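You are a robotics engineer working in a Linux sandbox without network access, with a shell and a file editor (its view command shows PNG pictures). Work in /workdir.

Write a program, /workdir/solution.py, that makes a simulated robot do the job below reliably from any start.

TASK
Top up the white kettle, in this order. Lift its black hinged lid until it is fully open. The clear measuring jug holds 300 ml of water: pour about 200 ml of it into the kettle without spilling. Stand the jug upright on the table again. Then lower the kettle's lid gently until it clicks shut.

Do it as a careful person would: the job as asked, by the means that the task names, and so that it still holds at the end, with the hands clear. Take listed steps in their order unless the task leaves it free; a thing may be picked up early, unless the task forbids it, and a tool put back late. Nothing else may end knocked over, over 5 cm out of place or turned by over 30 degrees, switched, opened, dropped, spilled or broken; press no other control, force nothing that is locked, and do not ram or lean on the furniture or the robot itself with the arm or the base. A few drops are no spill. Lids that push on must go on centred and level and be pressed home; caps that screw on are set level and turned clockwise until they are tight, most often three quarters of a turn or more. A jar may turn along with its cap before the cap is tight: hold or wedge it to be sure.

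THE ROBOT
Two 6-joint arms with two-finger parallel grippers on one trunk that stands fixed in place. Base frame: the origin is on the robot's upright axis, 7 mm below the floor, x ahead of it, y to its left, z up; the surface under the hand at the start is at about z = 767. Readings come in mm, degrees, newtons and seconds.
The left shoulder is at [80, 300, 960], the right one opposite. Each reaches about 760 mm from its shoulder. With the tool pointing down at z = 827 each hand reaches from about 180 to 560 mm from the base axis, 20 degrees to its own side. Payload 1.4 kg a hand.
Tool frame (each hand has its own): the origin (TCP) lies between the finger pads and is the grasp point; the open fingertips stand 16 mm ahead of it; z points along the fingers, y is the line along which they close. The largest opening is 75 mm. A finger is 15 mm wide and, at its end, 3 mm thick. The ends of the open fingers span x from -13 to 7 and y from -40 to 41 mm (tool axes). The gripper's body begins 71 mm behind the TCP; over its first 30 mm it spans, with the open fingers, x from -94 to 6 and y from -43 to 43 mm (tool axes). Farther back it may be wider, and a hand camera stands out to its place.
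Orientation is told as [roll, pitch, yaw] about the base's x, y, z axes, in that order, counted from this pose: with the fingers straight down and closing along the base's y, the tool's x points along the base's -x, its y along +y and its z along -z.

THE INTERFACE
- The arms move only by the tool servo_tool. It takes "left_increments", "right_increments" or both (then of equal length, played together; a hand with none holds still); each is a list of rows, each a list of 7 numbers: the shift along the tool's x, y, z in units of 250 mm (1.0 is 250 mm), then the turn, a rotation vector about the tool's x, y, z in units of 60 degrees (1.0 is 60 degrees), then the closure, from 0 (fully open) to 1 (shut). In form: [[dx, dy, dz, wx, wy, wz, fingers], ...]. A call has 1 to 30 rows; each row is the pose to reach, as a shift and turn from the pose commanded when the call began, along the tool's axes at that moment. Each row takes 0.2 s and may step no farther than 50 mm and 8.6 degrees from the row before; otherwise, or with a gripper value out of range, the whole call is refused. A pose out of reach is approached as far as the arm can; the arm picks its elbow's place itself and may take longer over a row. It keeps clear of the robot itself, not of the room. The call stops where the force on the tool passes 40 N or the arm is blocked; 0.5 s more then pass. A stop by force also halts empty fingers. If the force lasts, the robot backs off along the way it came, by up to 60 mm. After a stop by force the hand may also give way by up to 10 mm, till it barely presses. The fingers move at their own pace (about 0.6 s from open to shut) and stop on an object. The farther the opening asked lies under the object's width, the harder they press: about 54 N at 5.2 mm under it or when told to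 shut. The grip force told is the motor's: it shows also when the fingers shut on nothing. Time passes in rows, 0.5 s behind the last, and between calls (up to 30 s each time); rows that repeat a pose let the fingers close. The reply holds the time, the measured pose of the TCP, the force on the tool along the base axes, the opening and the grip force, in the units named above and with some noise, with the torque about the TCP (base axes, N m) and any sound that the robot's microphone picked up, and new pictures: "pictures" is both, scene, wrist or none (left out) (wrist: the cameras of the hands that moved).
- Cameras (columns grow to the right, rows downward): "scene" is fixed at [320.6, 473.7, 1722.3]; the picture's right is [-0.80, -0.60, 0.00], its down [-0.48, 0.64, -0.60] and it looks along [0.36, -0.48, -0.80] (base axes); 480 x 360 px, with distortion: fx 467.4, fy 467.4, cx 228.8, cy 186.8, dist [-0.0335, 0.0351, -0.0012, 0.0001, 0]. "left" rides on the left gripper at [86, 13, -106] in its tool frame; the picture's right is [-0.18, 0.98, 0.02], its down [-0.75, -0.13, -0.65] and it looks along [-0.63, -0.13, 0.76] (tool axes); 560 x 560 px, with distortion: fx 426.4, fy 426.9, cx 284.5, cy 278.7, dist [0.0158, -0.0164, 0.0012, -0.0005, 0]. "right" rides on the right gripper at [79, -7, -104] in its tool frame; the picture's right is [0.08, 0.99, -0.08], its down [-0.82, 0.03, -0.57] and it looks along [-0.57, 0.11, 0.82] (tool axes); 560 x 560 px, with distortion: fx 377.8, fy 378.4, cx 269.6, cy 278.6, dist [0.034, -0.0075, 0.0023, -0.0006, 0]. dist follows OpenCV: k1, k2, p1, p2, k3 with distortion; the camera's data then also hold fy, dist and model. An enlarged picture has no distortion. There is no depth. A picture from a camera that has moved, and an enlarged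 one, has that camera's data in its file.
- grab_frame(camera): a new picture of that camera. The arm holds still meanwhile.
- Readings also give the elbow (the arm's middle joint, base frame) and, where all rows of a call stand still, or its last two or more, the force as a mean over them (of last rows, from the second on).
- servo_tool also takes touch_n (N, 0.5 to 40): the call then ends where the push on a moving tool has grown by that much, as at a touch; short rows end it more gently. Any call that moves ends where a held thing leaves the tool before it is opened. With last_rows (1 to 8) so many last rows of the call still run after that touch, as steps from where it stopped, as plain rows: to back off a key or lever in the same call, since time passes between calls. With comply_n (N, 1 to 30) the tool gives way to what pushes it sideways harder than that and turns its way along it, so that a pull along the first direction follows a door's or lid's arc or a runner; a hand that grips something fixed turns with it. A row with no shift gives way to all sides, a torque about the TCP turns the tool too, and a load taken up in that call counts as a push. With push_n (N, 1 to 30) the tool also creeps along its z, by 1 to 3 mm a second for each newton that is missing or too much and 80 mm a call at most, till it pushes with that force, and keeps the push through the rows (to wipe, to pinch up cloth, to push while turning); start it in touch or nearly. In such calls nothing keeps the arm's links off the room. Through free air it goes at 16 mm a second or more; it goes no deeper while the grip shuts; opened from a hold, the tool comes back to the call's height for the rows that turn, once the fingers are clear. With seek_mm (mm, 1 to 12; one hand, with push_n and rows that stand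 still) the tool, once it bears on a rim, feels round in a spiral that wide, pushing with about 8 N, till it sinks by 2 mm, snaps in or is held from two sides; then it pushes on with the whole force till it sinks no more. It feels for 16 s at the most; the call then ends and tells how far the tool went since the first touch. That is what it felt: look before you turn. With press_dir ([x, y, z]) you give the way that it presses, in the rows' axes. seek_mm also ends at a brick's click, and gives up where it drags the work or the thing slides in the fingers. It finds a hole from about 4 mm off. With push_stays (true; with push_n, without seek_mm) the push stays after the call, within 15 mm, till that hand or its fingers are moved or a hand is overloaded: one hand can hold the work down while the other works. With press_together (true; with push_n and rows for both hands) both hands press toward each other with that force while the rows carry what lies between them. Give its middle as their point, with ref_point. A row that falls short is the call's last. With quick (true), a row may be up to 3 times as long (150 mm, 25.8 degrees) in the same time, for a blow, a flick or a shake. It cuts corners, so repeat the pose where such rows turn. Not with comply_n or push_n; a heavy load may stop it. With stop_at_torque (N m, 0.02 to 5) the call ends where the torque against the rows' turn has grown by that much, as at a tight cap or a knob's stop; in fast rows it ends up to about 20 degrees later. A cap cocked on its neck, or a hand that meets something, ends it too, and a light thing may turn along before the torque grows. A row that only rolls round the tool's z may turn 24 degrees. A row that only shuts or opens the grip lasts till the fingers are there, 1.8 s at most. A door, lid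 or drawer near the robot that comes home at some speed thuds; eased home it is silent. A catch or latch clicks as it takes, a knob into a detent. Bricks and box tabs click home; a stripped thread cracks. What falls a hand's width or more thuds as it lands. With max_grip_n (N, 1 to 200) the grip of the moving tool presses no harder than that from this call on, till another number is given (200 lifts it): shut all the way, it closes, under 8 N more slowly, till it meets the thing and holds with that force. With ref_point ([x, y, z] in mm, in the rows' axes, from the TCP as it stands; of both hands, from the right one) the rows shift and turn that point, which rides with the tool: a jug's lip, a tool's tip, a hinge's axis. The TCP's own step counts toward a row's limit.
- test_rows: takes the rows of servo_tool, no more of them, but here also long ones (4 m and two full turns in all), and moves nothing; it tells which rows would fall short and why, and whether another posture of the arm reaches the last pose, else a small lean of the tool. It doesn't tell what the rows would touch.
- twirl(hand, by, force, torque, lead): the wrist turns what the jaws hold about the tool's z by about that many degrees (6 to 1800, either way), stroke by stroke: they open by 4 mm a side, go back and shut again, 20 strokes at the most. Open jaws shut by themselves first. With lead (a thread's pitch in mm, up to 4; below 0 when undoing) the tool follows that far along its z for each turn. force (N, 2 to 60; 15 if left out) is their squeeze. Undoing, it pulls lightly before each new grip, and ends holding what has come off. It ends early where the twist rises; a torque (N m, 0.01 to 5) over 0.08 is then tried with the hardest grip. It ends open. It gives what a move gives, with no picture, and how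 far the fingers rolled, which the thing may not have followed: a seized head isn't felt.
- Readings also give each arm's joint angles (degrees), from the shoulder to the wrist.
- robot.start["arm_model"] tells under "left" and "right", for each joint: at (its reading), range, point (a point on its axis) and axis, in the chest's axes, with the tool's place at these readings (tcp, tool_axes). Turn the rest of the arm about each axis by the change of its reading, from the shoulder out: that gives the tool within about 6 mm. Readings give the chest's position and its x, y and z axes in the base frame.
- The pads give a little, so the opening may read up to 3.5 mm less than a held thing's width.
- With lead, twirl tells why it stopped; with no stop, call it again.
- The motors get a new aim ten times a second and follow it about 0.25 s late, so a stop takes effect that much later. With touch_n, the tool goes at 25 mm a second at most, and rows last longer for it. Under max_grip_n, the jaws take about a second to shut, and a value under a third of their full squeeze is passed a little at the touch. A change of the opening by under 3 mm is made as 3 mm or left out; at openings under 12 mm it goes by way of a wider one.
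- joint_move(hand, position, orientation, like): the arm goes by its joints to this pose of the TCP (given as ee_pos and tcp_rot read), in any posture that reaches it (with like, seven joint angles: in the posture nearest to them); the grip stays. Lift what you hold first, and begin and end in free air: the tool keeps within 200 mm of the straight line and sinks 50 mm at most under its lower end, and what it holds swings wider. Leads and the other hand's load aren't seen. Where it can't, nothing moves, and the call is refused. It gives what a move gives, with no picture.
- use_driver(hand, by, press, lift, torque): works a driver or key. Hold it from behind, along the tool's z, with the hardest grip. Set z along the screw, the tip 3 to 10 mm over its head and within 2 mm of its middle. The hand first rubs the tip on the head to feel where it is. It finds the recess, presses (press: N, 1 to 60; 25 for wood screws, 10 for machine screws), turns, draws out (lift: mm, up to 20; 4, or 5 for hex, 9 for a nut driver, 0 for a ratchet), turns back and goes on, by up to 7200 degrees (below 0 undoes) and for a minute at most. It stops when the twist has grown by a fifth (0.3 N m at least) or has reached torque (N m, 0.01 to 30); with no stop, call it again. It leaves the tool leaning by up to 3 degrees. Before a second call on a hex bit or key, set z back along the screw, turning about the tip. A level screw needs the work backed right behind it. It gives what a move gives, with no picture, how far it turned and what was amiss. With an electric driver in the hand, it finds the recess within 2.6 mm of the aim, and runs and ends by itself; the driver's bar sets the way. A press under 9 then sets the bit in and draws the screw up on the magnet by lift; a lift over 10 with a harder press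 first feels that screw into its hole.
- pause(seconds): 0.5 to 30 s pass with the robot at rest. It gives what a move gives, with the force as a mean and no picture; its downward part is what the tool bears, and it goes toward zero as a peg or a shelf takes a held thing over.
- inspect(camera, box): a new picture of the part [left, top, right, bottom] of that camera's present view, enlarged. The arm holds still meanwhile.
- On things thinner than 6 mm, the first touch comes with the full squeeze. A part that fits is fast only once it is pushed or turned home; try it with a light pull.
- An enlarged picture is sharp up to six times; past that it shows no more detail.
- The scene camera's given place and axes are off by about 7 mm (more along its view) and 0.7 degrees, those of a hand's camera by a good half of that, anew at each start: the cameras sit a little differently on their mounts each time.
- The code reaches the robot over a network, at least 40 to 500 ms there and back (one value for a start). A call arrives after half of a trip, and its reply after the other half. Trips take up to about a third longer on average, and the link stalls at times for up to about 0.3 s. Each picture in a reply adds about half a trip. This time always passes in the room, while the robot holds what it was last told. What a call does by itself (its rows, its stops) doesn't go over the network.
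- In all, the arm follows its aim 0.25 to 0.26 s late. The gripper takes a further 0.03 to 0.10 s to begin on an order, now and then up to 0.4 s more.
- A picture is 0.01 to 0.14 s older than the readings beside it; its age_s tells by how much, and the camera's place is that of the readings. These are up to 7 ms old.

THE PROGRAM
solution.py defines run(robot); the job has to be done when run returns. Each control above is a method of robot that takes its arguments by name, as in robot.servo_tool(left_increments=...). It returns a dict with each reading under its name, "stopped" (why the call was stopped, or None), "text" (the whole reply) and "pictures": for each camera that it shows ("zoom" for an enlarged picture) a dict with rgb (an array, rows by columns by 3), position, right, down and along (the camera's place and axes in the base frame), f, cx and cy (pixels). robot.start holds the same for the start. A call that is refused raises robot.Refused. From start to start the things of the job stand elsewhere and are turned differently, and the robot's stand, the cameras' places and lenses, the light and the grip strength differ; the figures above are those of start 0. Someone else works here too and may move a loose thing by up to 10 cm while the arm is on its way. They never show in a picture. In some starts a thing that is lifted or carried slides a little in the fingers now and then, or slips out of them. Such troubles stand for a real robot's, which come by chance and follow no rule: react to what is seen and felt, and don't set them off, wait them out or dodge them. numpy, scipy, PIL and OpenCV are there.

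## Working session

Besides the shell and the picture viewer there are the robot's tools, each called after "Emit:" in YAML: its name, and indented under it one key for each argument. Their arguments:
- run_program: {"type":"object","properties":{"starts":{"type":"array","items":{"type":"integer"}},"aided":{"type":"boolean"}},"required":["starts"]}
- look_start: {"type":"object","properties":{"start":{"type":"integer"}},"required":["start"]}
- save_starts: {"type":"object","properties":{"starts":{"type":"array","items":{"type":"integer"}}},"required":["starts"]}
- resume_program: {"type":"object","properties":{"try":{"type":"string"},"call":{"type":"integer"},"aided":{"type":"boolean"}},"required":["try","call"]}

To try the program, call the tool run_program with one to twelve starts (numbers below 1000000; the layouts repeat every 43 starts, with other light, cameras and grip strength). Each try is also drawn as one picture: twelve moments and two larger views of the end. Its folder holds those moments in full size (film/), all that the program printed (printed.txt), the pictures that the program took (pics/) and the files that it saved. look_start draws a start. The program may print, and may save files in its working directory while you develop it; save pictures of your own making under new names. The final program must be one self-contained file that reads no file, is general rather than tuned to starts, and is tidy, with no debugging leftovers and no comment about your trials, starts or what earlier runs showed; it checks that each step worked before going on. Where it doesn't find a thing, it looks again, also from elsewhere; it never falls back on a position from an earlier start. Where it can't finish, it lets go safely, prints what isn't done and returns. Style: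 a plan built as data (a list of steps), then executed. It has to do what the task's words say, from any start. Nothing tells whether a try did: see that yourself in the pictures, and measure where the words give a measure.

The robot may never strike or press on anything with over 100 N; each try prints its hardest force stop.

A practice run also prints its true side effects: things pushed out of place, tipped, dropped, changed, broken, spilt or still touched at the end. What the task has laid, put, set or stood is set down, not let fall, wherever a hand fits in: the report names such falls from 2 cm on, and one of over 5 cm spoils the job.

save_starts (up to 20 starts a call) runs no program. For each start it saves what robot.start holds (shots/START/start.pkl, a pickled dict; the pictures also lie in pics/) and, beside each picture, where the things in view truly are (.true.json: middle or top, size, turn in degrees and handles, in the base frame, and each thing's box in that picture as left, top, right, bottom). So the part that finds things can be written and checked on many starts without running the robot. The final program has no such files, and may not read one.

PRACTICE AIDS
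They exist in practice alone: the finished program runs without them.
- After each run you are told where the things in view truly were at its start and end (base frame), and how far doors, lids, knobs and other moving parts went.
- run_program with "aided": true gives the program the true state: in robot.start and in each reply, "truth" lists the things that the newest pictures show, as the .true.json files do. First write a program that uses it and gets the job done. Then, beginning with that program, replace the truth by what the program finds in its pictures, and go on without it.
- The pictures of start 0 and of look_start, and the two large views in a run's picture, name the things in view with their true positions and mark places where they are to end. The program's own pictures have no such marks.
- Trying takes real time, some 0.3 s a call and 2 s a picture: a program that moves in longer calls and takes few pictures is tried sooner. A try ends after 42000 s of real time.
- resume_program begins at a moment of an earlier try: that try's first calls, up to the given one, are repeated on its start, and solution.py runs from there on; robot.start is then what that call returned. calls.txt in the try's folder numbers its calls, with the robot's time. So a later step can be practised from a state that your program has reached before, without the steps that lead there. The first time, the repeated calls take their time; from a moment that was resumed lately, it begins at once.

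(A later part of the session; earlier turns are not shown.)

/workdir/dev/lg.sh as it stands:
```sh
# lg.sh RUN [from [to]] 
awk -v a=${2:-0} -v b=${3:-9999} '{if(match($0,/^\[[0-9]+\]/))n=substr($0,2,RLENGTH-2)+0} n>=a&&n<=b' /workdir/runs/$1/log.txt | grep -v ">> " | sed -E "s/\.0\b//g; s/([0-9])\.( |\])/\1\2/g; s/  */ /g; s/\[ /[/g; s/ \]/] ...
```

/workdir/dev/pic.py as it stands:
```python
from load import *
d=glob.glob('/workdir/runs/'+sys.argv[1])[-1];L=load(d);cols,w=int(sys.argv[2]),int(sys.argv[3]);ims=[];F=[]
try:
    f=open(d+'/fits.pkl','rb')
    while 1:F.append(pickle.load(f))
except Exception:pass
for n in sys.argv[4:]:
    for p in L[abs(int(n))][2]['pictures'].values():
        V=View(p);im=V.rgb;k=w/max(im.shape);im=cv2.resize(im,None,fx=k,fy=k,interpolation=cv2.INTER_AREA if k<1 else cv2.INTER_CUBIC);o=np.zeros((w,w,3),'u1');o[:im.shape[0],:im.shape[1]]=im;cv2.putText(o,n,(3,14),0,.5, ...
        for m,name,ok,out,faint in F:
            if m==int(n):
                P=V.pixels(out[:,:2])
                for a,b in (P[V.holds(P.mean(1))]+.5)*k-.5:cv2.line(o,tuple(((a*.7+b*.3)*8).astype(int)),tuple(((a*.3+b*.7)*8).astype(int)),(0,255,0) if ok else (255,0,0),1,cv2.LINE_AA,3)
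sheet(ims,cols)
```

Emit:
run_program:
  starts: [40,19]
  aided: true

```text
start 40: the program ran to its end; ended at 365 s after 196 calls; force stops 0; side effects: none; picture: runs/020_start40/film.png
truly, at the start (base frame, mm): kettle lid middle [498.0, 86.0, 960.0], turned to -0.0 degrees (shut 0.0, open 82.0); measuring jug middle [313.0, -117.0, 834.0], turned 73.0 degrees; kettle middle [525.0, 77.0, 859.0], turned -16.0 degrees; spray bottle middle [582.0, -383.0, 889.0], turned -124.0 degrees; kettle switch middle [521.0, -22.0, 783.0], turned to -0.0 degrees (shut 0.0, open 14.0); microfibre cloth middle [161.0, -485.0, 764.0], its own corners [[173.0, -249.0, 765.0], [-66.0, -467.0, 766.0], [147.0, -710.0, 764.0], [386.0, -492.0, 764.0]], 100% lying open; sponge middle [538.0, -592.0, 778.0]
truly, at the end (base frame, mm): kettle lid middle [549.0, 70.0, 1018.0], turned to 82.0 degrees (shut 0.0, open 82.0); measuring jug middle [323.0, -109.0, 834.0], turned 74.0 degrees; kettle middle [527.0, 75.0, 859.0], turned -13.0 degrees; kettle switch middle [528.0, -24.0, 783.0], turned to 0.0 degrees (shut 0.0, open 14.0); microfibre cloth middle [161.0, -485.0, 764.0], its own corners [[173.0, -249.0, 765.0], [-66.0, -467.0, 766.0], [147.0, -710.0, 764.0], [386.0, -492.0, 764.0]], 100% lying open; spray bottle middle [582.0, -383.0, 889.0], turned -124.0 degrees
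truly, parts that move: kettle lid turns from 0 (shut) to 82 (open) degrees: -0 at the start, -0 to 82 on the way, 82 at the end; kettle switch turns from 0 (shut) to 14 (open) degrees: -0 at the start, -0 to -0 on the way, 0 at the end

start 19: the program ran to its end; ended at 421 s after 197 calls; force stops 0; side effects: spilled 7 ml or g; something was spilt; picture: runs/020_start19/film.png
truly, at the start (base frame, mm): kettle lid middle [447.0, 107.0, 957.0], turned to -0.0 degrees (shut 0.0, open 82.0); measuring jug middle [586.0, -176.0, 831.0], turned 88.0 degrees; kettle middle [474.0, 114.0, 856.0], turned 15.0 degrees; microfibre cloth middle [532.0, -552.0, 761.0], its own corners [[387.0, -364.0, 762.0], [348.0, -685.0, 763.0], [668.0, -731.0, 761.0], [707.0, -410.0, 761.0]], 100% lying open; kettle switch middle [522.0, 26.0, 780.0], turned to -0.0 degrees (shut 0.0, open 14.0)
truly, at the end (base frame, mm): kettle lid middle [495.0, 120.0, 1015.0], turned to 81.8 degrees (shut 0.0, open 82.0); measuring jug middle [607.0, -175.0, 831.0], turned 88.0 degrees; kettle middle [474.0, 114.0, 856.0], turned 15.0 degrees; tea table top top [626.0, -602.0, 758.0], turned -7.0 degrees; kettle switch middle [522.0, 26.0, 780.0], turned to 0.0 degrees (shut 0.0, open 14.0); spray bottle middle [897.0, -250.0, 898.0], turned -118.0 degrees; spray bottle trigger middle [915.0, -216.0, 992.0], turned to -0.0 degrees (shut 0.0, open 20.0); microfibre cloth middle [532.0, -552.0, 761.0], its own corners [[387.0, -364.0, 762.0], [348.0, -685.0, 763.0], [668.0, -731.0, 761.0], [707.0, -410.0, 761.0]], 100% lying open
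truly, parts that move: kettle lid turns from 0 (shut) to 82 (open) degrees: -0 at the start, -0 to 82 on the way, 81.8 at the end; kettle switch turns from 0 (shut) to 14 (open) degrees: -0 at the start, -0 to -0 on the way, 0 at the end; spray bottle trigger turns from 0 (shut) to 20 (open) degrees: -0 at the start, -0 to -0 on the way, -0 at the end
```

```bash
cd /workdir && for s in 40 19; do bash dev/lg.sh 020_start$s | grep -E "WAY the jug|!!|EXTRA|NO|Setb|RESULT|POUR|Error"; done
```

```text
17 WAY the jug 0 right [[(55, 30, -1)]]
30 POUR 63 [0] [-40]
62 RESULT tilt 62.9 true 62 side -.3 lip [-29.7 4.1 238.5] model 324n 243 +-4 first 285
62 WAY the jug 0 right [[(55, 30, -1)]]
73 POUR 68 [.1] [-50]
106 RESULT tilt 67.8 true 67 side -1.1 lip [-30.9 6.8 232.7] model 229n 151 +-4 first 285
106 WAY the jug .1 right [[(55, 30, -1)]]
117 POUR 73 [.1] [-50]
150 RESULT tilt 73.4 true 72 side -.5 lip [-30.4 9 227.3] model 135n 78 +-5 first 285
150 WAY the jug .1 right [[(55, 30, -1)]]
162 POUR 77 [.1] [-50]
178 K right NO .62/12 .58/13 [1.1 .1 1.4 0 -.4 0 -.1] -> [503.2 90.3 346.7] 82
196 RESULT tilt 76.8 true 76 side -.3 lip [-30 7.3 227.3] model 87n 41 +-5 first 285
16 WAY the jug .1 right [[(40, 30, -1)]]
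27 POUR 63 [.1] [-70]
62 RESULT tilt 60.5 true 63 side 1 lip [-30.7 6 232.2] model 374n 218 +-5 first 294
62 WAY the jug .1 right [[(40, 30, -1)]]
72 POUR 68 [.1] [-70]
108 RESULT tilt 67.8 true 70 side -.2 lip [-34.2 9.4 232.7] model 229n 121 +-5 first 294
108 WAY the jug .1 right [[(40, 30, -1)]]
119 POUR 73 [.1] [-60]
153 RESULT tilt 73.7 true 73 side -.6 lip [-28.8 7.4 230.6] model 132n 81 +-5 first 294
153 WAY the jug .1 right [[(40, 30, -1)]]
163 POUR 77 [.1] [-70]
197 RESULT tilt 77.6 true 78 side .5 lip [-33.1 7.9 227.5] model 77n 35 +-5 first 294
```

```bash
cd /workdir && bash dev/lg.sh 020_start19 24 46; cd dev; python pic.py 020_start19 4 380 -40 43 44 -86 -131 -175 196 197
```

```text
25 r [552 -152 921] [10.1 -.8 11] [-.2 -.6 -.6 -1.6 -.6 -.6] g3.6
26 jug scene ok .48/68 .48/68 [.5 -4.1 2 -.3 1.4 4.7 0] -> [.3 -1.7 .3 .1 1.3 4.5] tilt 3.6
27 jug right ok .46/40 .36/32 [-1 -.6 2.1 -1.2 -.5 -.4 0] -> [-.3 -2.5 1.9 -.8 .9 4.1] tilt 4.1
27 << take_jug cpu2 k [444 106 758] 15 m [601 -190 806] 92 4 lid 81.7 tab 755.2
27 POUR 63 [.1] [-70]
29 r [295 212 1043] [.3 4.7 27.8] [.1 -1.9 -.5 -2.5 .7 .3] g3.6
30 K scene ok .53/162 .53/162 [.2 0 .1 .1 .1 -.1 .6] -> [447.4 102.9 14.3] 82.6
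31 jug scene ok .33/39 .36/44 [-13.2 2.9 -3.4 .1 .9 -1.8 0] -> [-.9 -2.2 2 -1 .8 4] tilt 36.6
32 jug right ok .32/28 .28/25 [-.6 .1 .1 -.7 0 -.5 0] -> [-1.3 -2.2 2.1 -1.4 .8 3.6] tilt 36.7
33 r [340 150 1078] [-2.3 1.8 21.9] [.1 -.9 -1 -2.5 1.6 .5] g3.6
35 jug scene ok .30/40 .28/38 [-2.6 .4 -2.1 .7 .6 -.7 0] -> [-1.4 -2.2 2.1 -1 1.2 3.5] tilt 59.3
36 jug right ok .41/36 .41/36 [.1 .2 .4 -.1 -.6 .1 0] -> [-1.4 -2.1 2.2 -1.1 .9 3.5] tilt 59.5
37 r [339 150 1078] [.2 1.2 19.7] [-.2 -.7 -1 -2.5 1.6 .4] g3.6
38 r [339 150 1078] [-.9 0 8.9] [0 -.6 -.1 -1.1 .6 .4] g3.6
39 r [339 150 1078] [-.4 -.4 2] [-.1 -.2 .1 -.4 .3 -.1] g3.6
40 r [339 150 1078] [-.1 -.3 -1.8] [0 -.1 .6 -.4 -.3 .3] g3.6
41 r [343 144 1080] [1.8 .4 -1.9] [0 .1 0 .3 -.7 -.2] g3.6
42 jug scene ok .24/32 .34/46 [-.7 -.6 -.3 .4 .4 -.5 0] -> [-6.5 -2.3 2.2 -.4 3.4 3.1] tilt 60.2
45 jug scene ok .33/45 .32/43 [0 .8 -.2 .3 -.1 -.1 0] -> [-6.5 -2.1 2.3 -.3 3.4 3.1] tilt 60.3
46 jug right ok .36/30 .39/34 [2 1.3 .9 -.5 -.7 .4 0] -> [-4.6 -1 3 -.5 2.9 3.4] tilt 60.5
```

View /workdir/dev/a.png

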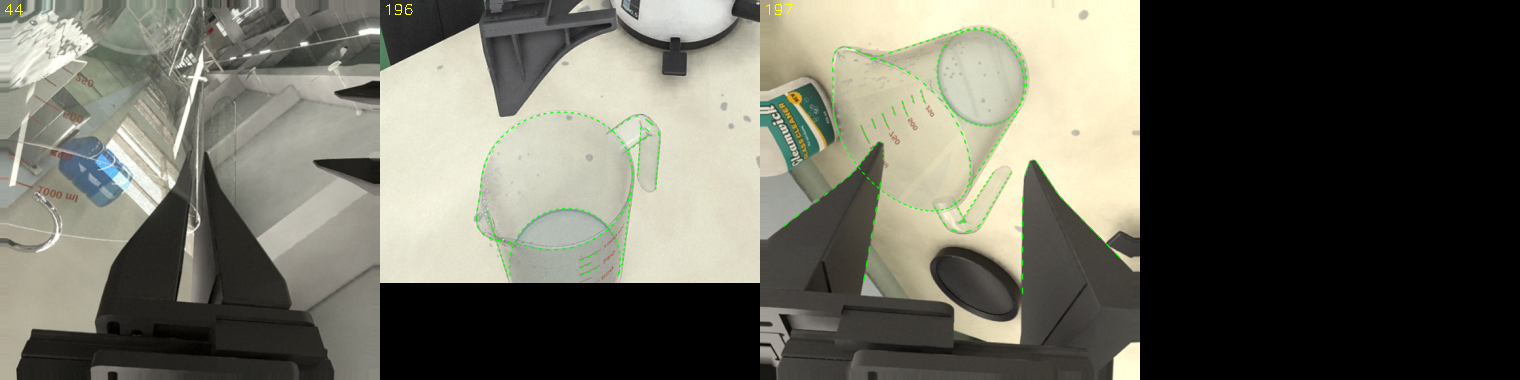

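```bash
cd /workdir/dev; python pic.py 020_start19 3 480 -35 -42 45 -88 -133 -177; python - <<'E'
import cv2,numpy as np
a=cv2.imread('/workdir/dev/a.png');cv2.imwrite('/workdir/dev/a.png',np.vstack([a[:360],a[480:840]]))
E
```

```text
(no output)
```

View /workdir/dev/a.png

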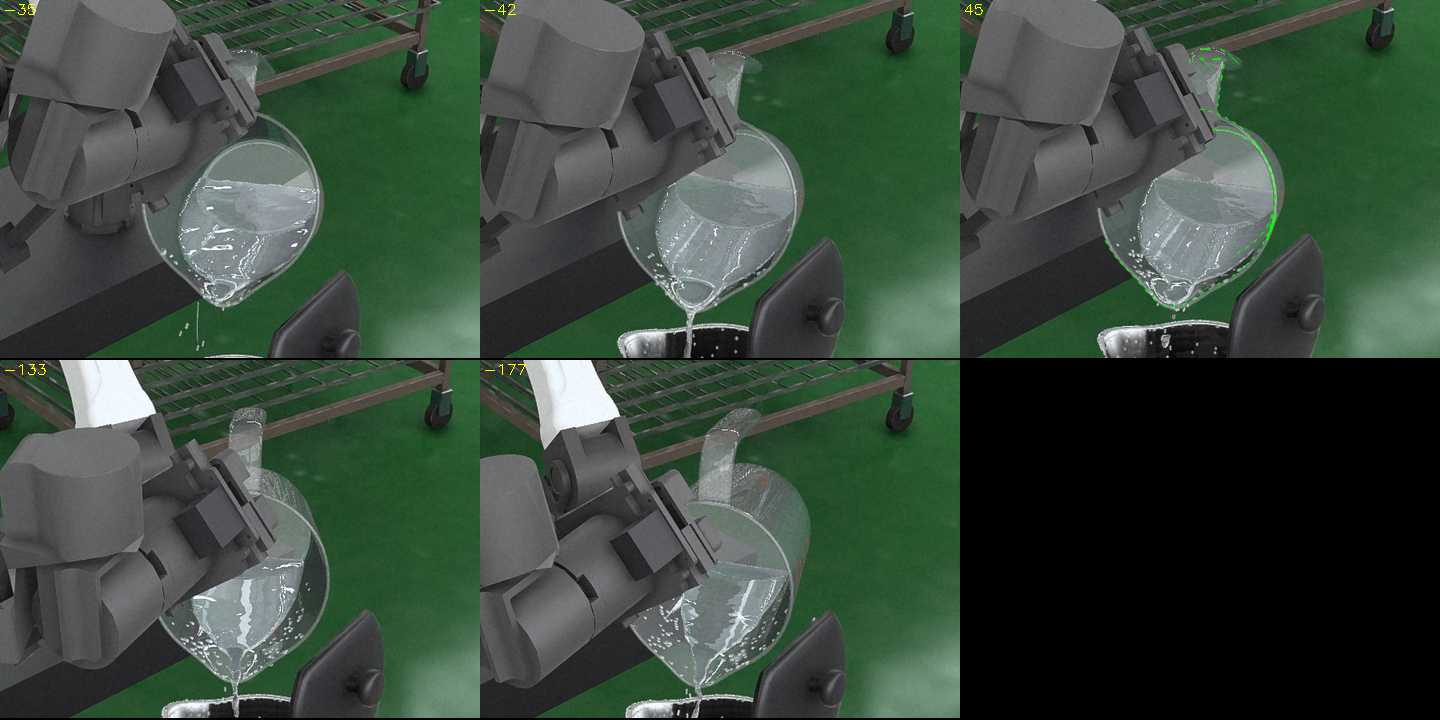

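View /workdir/runs/020_start19/film.png

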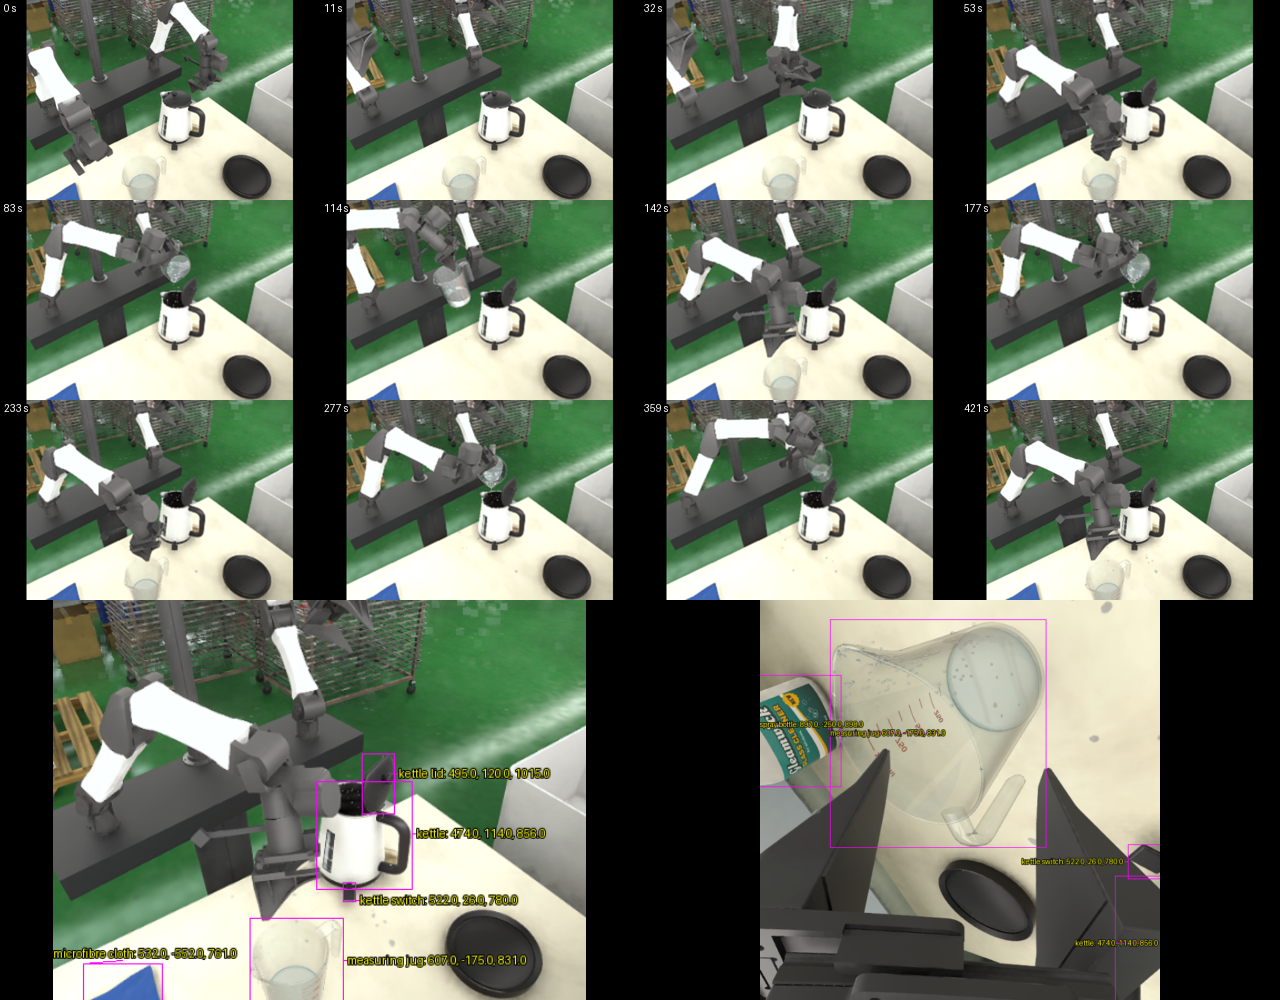

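```bash
cd /workdir/dev && wc -l src/* *.py && cat build.sh && cat src/00* src/10* src/20* src/30*
```

```text
   21 src/00_head.py
   74 src/10_geometry.py
   75 src/20_kinematics.py
   81 src/30_things.py
  160 src/35_outlines.py
  123 src/40_vision.py
  119 src/50_belief.py
  129 src/55_eyes.py
   74 src/60_room.py
  151 src/62_ways.py
  105 src/70_arm.py
  260 src/80_job.py
   12 ed.py
   17 kin0.py
   38 load.py
    9 mont.py
   14 pic.py
   38 shapefit.py
   25 t1.py
   11 t2.py
   36 t3.py
   17 t4.py
   15 t5.py
   12 tab.py
   68 tail.py
    2 x1.py
   18 x2.py
   14 z.py
 1718 total
# build.sh [final | trialfile]
cd /workdir/dev; python - "$1" <<'P'
import glob,sys
s='\n\n\n'.join(open(f).read().strip('\n') for f in sorted(glob.glob('src/*.py')))+'\n'
if sys.argv[1]!='final':s+=open('tail.py').read()+(open(sys.argv[1]).read() if sys.argv[1] else '')
compile(s,'s','exec');open('/workdir/solution.py','w').write(s)
P
"""Top up the kettle: lift its lid, pour 200 ml from the jug, put the jug back, shut the lid.

Lengths are in mm. Angles are in degrees, except joint angles, which are in radians.
A pose is a 4 x 4 matrix; most functions also take stacks of them.
"""
from collections import namedtuple
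from itertools import product

import cv2
import numpy as np
from numpy.linalg import inv, norm
from scipy.spatial.transform import Rotation

FILLED_ML = 300
POURED_ML = 200
TABLE_ABOUT = 762
PINCH_GAP = 40


class Setback(Exception):
    """A step didn't work out."""
# ---------------------------------------------------------------- geometry

UP = np.array([0., 0., 1.])


def turn(vector):
    """Rotation matrix of a rotation vector."""
    vector = np.asarray(vector, float)
    matrices = Rotation.from_rotvec(vector.reshape(-1, 3), degrees=True).as_matrix()
    return matrices.reshape(vector.shape + (3,))


def turn_vector(matrix):
    return Rotation.from_matrix(matrix.reshape(-1, 3, 3)).as_rotvec(degrees=True).reshape(matrix.shape[:-1])


def pose(rotation=np.eye(3), place=(0, 0, 0)):
    rotation, place = np.asarray(rotation, float), np.asarray(place, float)
    result = np.zeros(np.broadcast_shapes(rotation.shape[:-2], place.shape[:-1]) + (4, 4))
    result[..., :3, :3], result[..., :3, 3], result[..., 3, 3] = rotation, place, 1
    return result


def shift(x=0, y=0, z=0):
    return pose(place=np.stack(np.broadcast_arrays(x, y, z), -1))


def about(axis, angle):
    return pose(turn(np.asarray(angle, float)[..., None] * np.eye(3)["xyz".index(axis)]))


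def nudge(six):
    """Pose made of a shift and a rotation vector."""
    return pose(turn(six[..., 3:]), six[..., :3])


def six_of(frame):
    return np.concatenate([frame[..., :3, 3], turn_vector(frame[..., :3, :3])], -1)


def apply(frame, points):
    points = np.asarray(points, float)
    place = frame[..., :3, 3] if points.ndim == 1 else frame[..., None, :3, 3]
    return points @ np.swapaxes(frame[..., :3, :3], -1, -2) + place


def unit(vector):
    return vector / (norm(vector, axis=-1, keepdims=True) + 1e-12)


def wrap(angle):
    return (angle + 180) % 360 - 180


def bearing(vector):
    return np.degrees(np.arctan2(vector[..., 1], vector[..., 0]))


def tilt_of(frame):
    return np.degrees(np.arccos(np.clip(frame[..., 2, 2], -1, 1)))


def between(start, end, mm, degrees):
    """Poses on the straight way from start (left out) to end, no farther apart than given."""
    spin = turn_vector(end[:3, :3] @ start[:3, :3].T)
    way = end[:3, 3] - start[:3, 3]
    count = int(max(norm(way) / mm, norm(spin) / degrees)) + 1
    part = np.arange(1, count + 1)[:, None] / count
    return pose(turn(spin * part) @ start[:3, :3], start[:3, 3] + way * part)


def grid(*axes):
    """Every combination of the given values, as one flat array for each axis."""
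    return [values.ravel() for values in np.meshgrid(*axes, indexing="ij")]
# ---------------------------------------------------------------- the arms' geometry

SIDE = {"left": 1, "right": -1}
OTHER = {"left": "right", "right": "left"}
SHOULDER = {hand: np.array([60., 300 * side, 960]) for hand, side in SIDE.items()}
LOWEST = np.radians([-140, -88, 2, -88, -88, -118])
HIGHEST = np.radians([140, 118, 175, 88, 88, 118])
FULL_GAP = 75
FORWARD = pose([[0, 0, 1], [0, 1, 0], [-1, 0, 0]])  # fingers along x, closing along y, camera below

# Balls (x, y, z, radius) in the tool frame that cover the gripper and its camera.
GRIPPER_BALLS = np.array([(x, y, -77, 19) for x in (-78, -44, -10) for y in (-42, 0, 42)]
                         + [(-44, 0, -108, 33), (-44, 0, -138, 33), (10, 0, -120, 12), (45, 0, -120, 12),
                            (88, 0, -118, 24)], float)
# The same for one finger, with y counted outward from its pad.
FINGER_BALLS = np.array([(-1, 2, 8, 7), (-14, 3, -5, 7), (0, 5, -18, 7), (-30, 5, -20, 7), (-3, 10, -45, 11),
                         (-28, 10, -45, 11), (-55, 8, -45, 10), (-85, 6, -56, 9)], float)
TOUCHING_BALLS = 10  # so many of an arm's balls, from the first on, may touch what it works on


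def chain(hand, joints):
    """Tool pose, the joints' middles from the shoulder outward, and the axis of the fifth joint."""
    q = [np.asarray(joints, float)[..., i, None] for i in range(6)]
    out = np.cos(q[0]) * [1, 0, 0] + np.sin(q[0]) * [0, 1, 0]

    def leaning(angle):
        return np.sin(angle) * out + np.cos(angle) * UP

    shoulder = SHOULDER[hand] + 20 * out
    elbow = shoulder + 264 * leaning(q[1])
    wrist = elbow + 245 * leaning(q[1] + q[2]) + 60 * leaning(q[1] + q[2] - np.pi / 2)
    bend = q[1] + q[2] + q[3]
    knuckle = wrist + 74 * leaning(bend)
    z = np.cos(q[4]) * leaning(bend) + np.sin(q[4]) * np.cross(UP, out)
    axis = leaning(bend + np.pi / 2)
    x = np.cos(q[5]) * axis + np.sin(q[5]) * np.cross(z, axis)
    tool = pose(np.stack([x, np.cross(z, x), z], -1), knuckle + 166.3 * z + 44 * x)
    return tool, (shoulder, elbow, wrist, knuckle), axis


def forward(hand, joints):
    return chain(hand, joints)[0]


def inverse(hand, tool):
    """Joint angles for a tool pose, and the degrees left to the nearest limit (below 0: out of reach)."""
    x, z = tool[..., :3, 0], tool[..., :3, 2]
    knuckle = tool[..., :3, 3] - 166.3 * z - 44 * x - SHOULDER[hand]
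    q1 = np.arctan2(knuckle[..., 1], knuckle[..., 0])
    c, s = np.cos(q1), np.sin(q1)
    bend = (np.arctan2(z[..., 0] * c + z[..., 1] * s, z[..., 2]) + 0.5) % (2 * np.pi) - 0.5
    q5 = np.arcsin(np.clip(z[..., 1] * c - z[..., 0] * s, -1, 1))
    axis = np.stack([np.cos(bend) * c, np.cos(bend) * s, -np.sin(bend)], -1)
    q6 = np.arctan2((np.cross(z, axis) * x).sum(-1), (axis * x).sum(-1))
    out = np.hypot(knuckle[..., 0], knuckle[..., 1]) - 20 - 74 * np.sin(bend)
    high = knuckle[..., 2] - 74 * np.cos(bend)
    forearm = np.hypot(245, 60)
    cosine = (out ** 2 + high ** 2 - 264 ** 2 - forearm ** 2) / (2 * 264 * forearm)
    fold = np.arccos(np.clip(cosine, -1, 1))
    q2 = np.arctan2(out, high) - np.arctan2(forearm * np.sin(fold), 264 + forearm * np.cos(fold))
    q3 = fold + np.arctan2(60, 245)
    joints = np.stack([q1, q2, q3, bend - q2 - q3, q5, q6], -1)
    spare = np.minimum(joints - LOWEST, HIGHEST - joints).min(-1)
    return joints, np.degrees(np.minimum(spare, np.where(cosine < 1, fold / 2, 1 - cosine)))


def arm_balls(hand, joints, gap):
    """Middles and radii of balls that cover an arm, from its fingertips on."""
    tool, (shoulder, elbow, wrist, knuckle), axis = chain(hand, joints)
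    finger = FINGER_BALLS + [0, gap / 2, 0, 0]
    local = np.vstack([np.stack([finger, finger * [1, -1, 1, 1]], 1).reshape(-1, 4), GRIPPER_BALLS])
    links = [knuckle, knuckle - 55 * axis, wrist - 30 * axis, (shoulder + elbow) / 2]
    links += [wrist + (elbow - wrist) * part for part in (0, 0.2, 0.45, 0.7, 1)]
    middles = np.concatenate([apply(tool, local[:, :3]), np.stack(links, -2)], -2)
    return middles, np.r_[local[:, 3], [40] * len(links)]
# ---------------------------------------------------------------- the kettle and the jug
# Each has its frame on the table under its axis, with x toward its handle.

LID_OPEN = 82
KNOB = np.array([-13., 0, 219])
LIP = np.array([-71., 0, 144])
JUG_FLOOR = 4.2
OUTFLOW_RADIUS = 57

JUG_BALLS = np.array([(r * np.cos(a), r * np.sin(a), z, 8) for a in np.radians(np.arange(0, 360, 30))
                      for r, z in ((45, 8), (47, 50), (49, 95), (52, 138))]
                     + [(-66, 0, 140, 5), (-53, 0, 117, 6), (86, 0, 125, 14), (90, 0, 85, 14), (89, 0, 40, 14)])


def lid_pose(angle):
    return shift(61, 0, 198) @ about("y", angle) @ shift(-61, 0, -198)


def jug_inside(z):
    return 48.4 + 0.0615 * z


def volume_at(level):
    """Millilitres in the upright jug, as its scale tells them."""
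    return np.pi * (jug_inside(level) ** 3 - jug_inside(JUG_FLOOR) ** 3) / (3 * 0.0615) / 1000


def level_of(volume):
    levels = np.arange(JUG_FLOOR, LIP[2])
    return np.interp(volume, volume_at(levels), levels)


def kept_at(tilt):
    """Millilitres that stay in the jug when it is tipped toward its spout."""
    z = np.arange(JUG_FLOOR + 0.5, LIP[2])
    surface = (LIP[2] - z) / np.tan(np.radians(np.asarray(tilt)[..., None])) - OUTFLOW_RADIUS
    wet = np.arccos(np.clip(-surface / jug_inside(z), -1, 1))
    return (jug_inside(z) ** 2 * (wet - np.sin(2 * wet) / 2)).sum(-1) / 1000


def tilt_keeping(volume):
    tilts = np.arange(88, 30, -0.5)
    return np.interp(volume, kept_at(tilts), tilts)


def from_rod(points, start, end, radius):
    start, way = np.array(start), np.subtract(end, start)
    part = np.clip((points - start) @ way / (way @ way), 0, 1)
    return norm(points - start - part[..., None] * way, axis=-1) - radius


def from_drum(points, radius, bottom, top):
    side = np.hypot(points[..., 0], points[..., 1]) - radius
    end = np.maximum(bottom - points[..., 2], points[..., 2] - top)
    return np.hypot(np.maximum(side, 0), np.maximum(end, 0)) + np.minimum(np.maximum(side, end), 0)


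def from_kettle(points, lid):
    """Distance of points in its frame from the kettle."""
    on_lid = apply(inv(lid_pose(lid)), points)
    return np.minimum.reduce([
        from_drum(points, np.clip(81.5 - 0.11 * points[..., 2], 60, 80), 0, 195),
        from_rod(points, (-56, 0, 160), (-70, 0, 189), 8),
        from_rod(points, (60, 0, 177), (115, 0, 178), 12),
        from_rod(points, (120, 0, 172), (128, 0, 50), 12),
        from_rod(points, (124, 0, 46), (75, 0, 33), 12),
        from_rod(points, (40, -69, 18), (58, -100, 18), 20),
        np.maximum(from_drum(on_lid, 60, 189, 202), -43 - on_lid[..., 0]),
        norm(on_lid - KNOB, axis=-1) - 12])


def from_jug(points):
    """Distance of points in its frame from the jug."""
    return np.minimum.reduce([
        from_drum(points, 60, 0, 145),
        from_rod(points, (-64, 0, 138), (88, 0, 127), 10),
        from_rod(points, (92, 0, 122), (90, 0, 36), 12)])


def from_trunk(points):
    return np.minimum(from_rod(points, (0, 0, 0), (0, 0, 960), 75), from_rod(points, (0, -300, 900), (0, 300, 900), 60))
```

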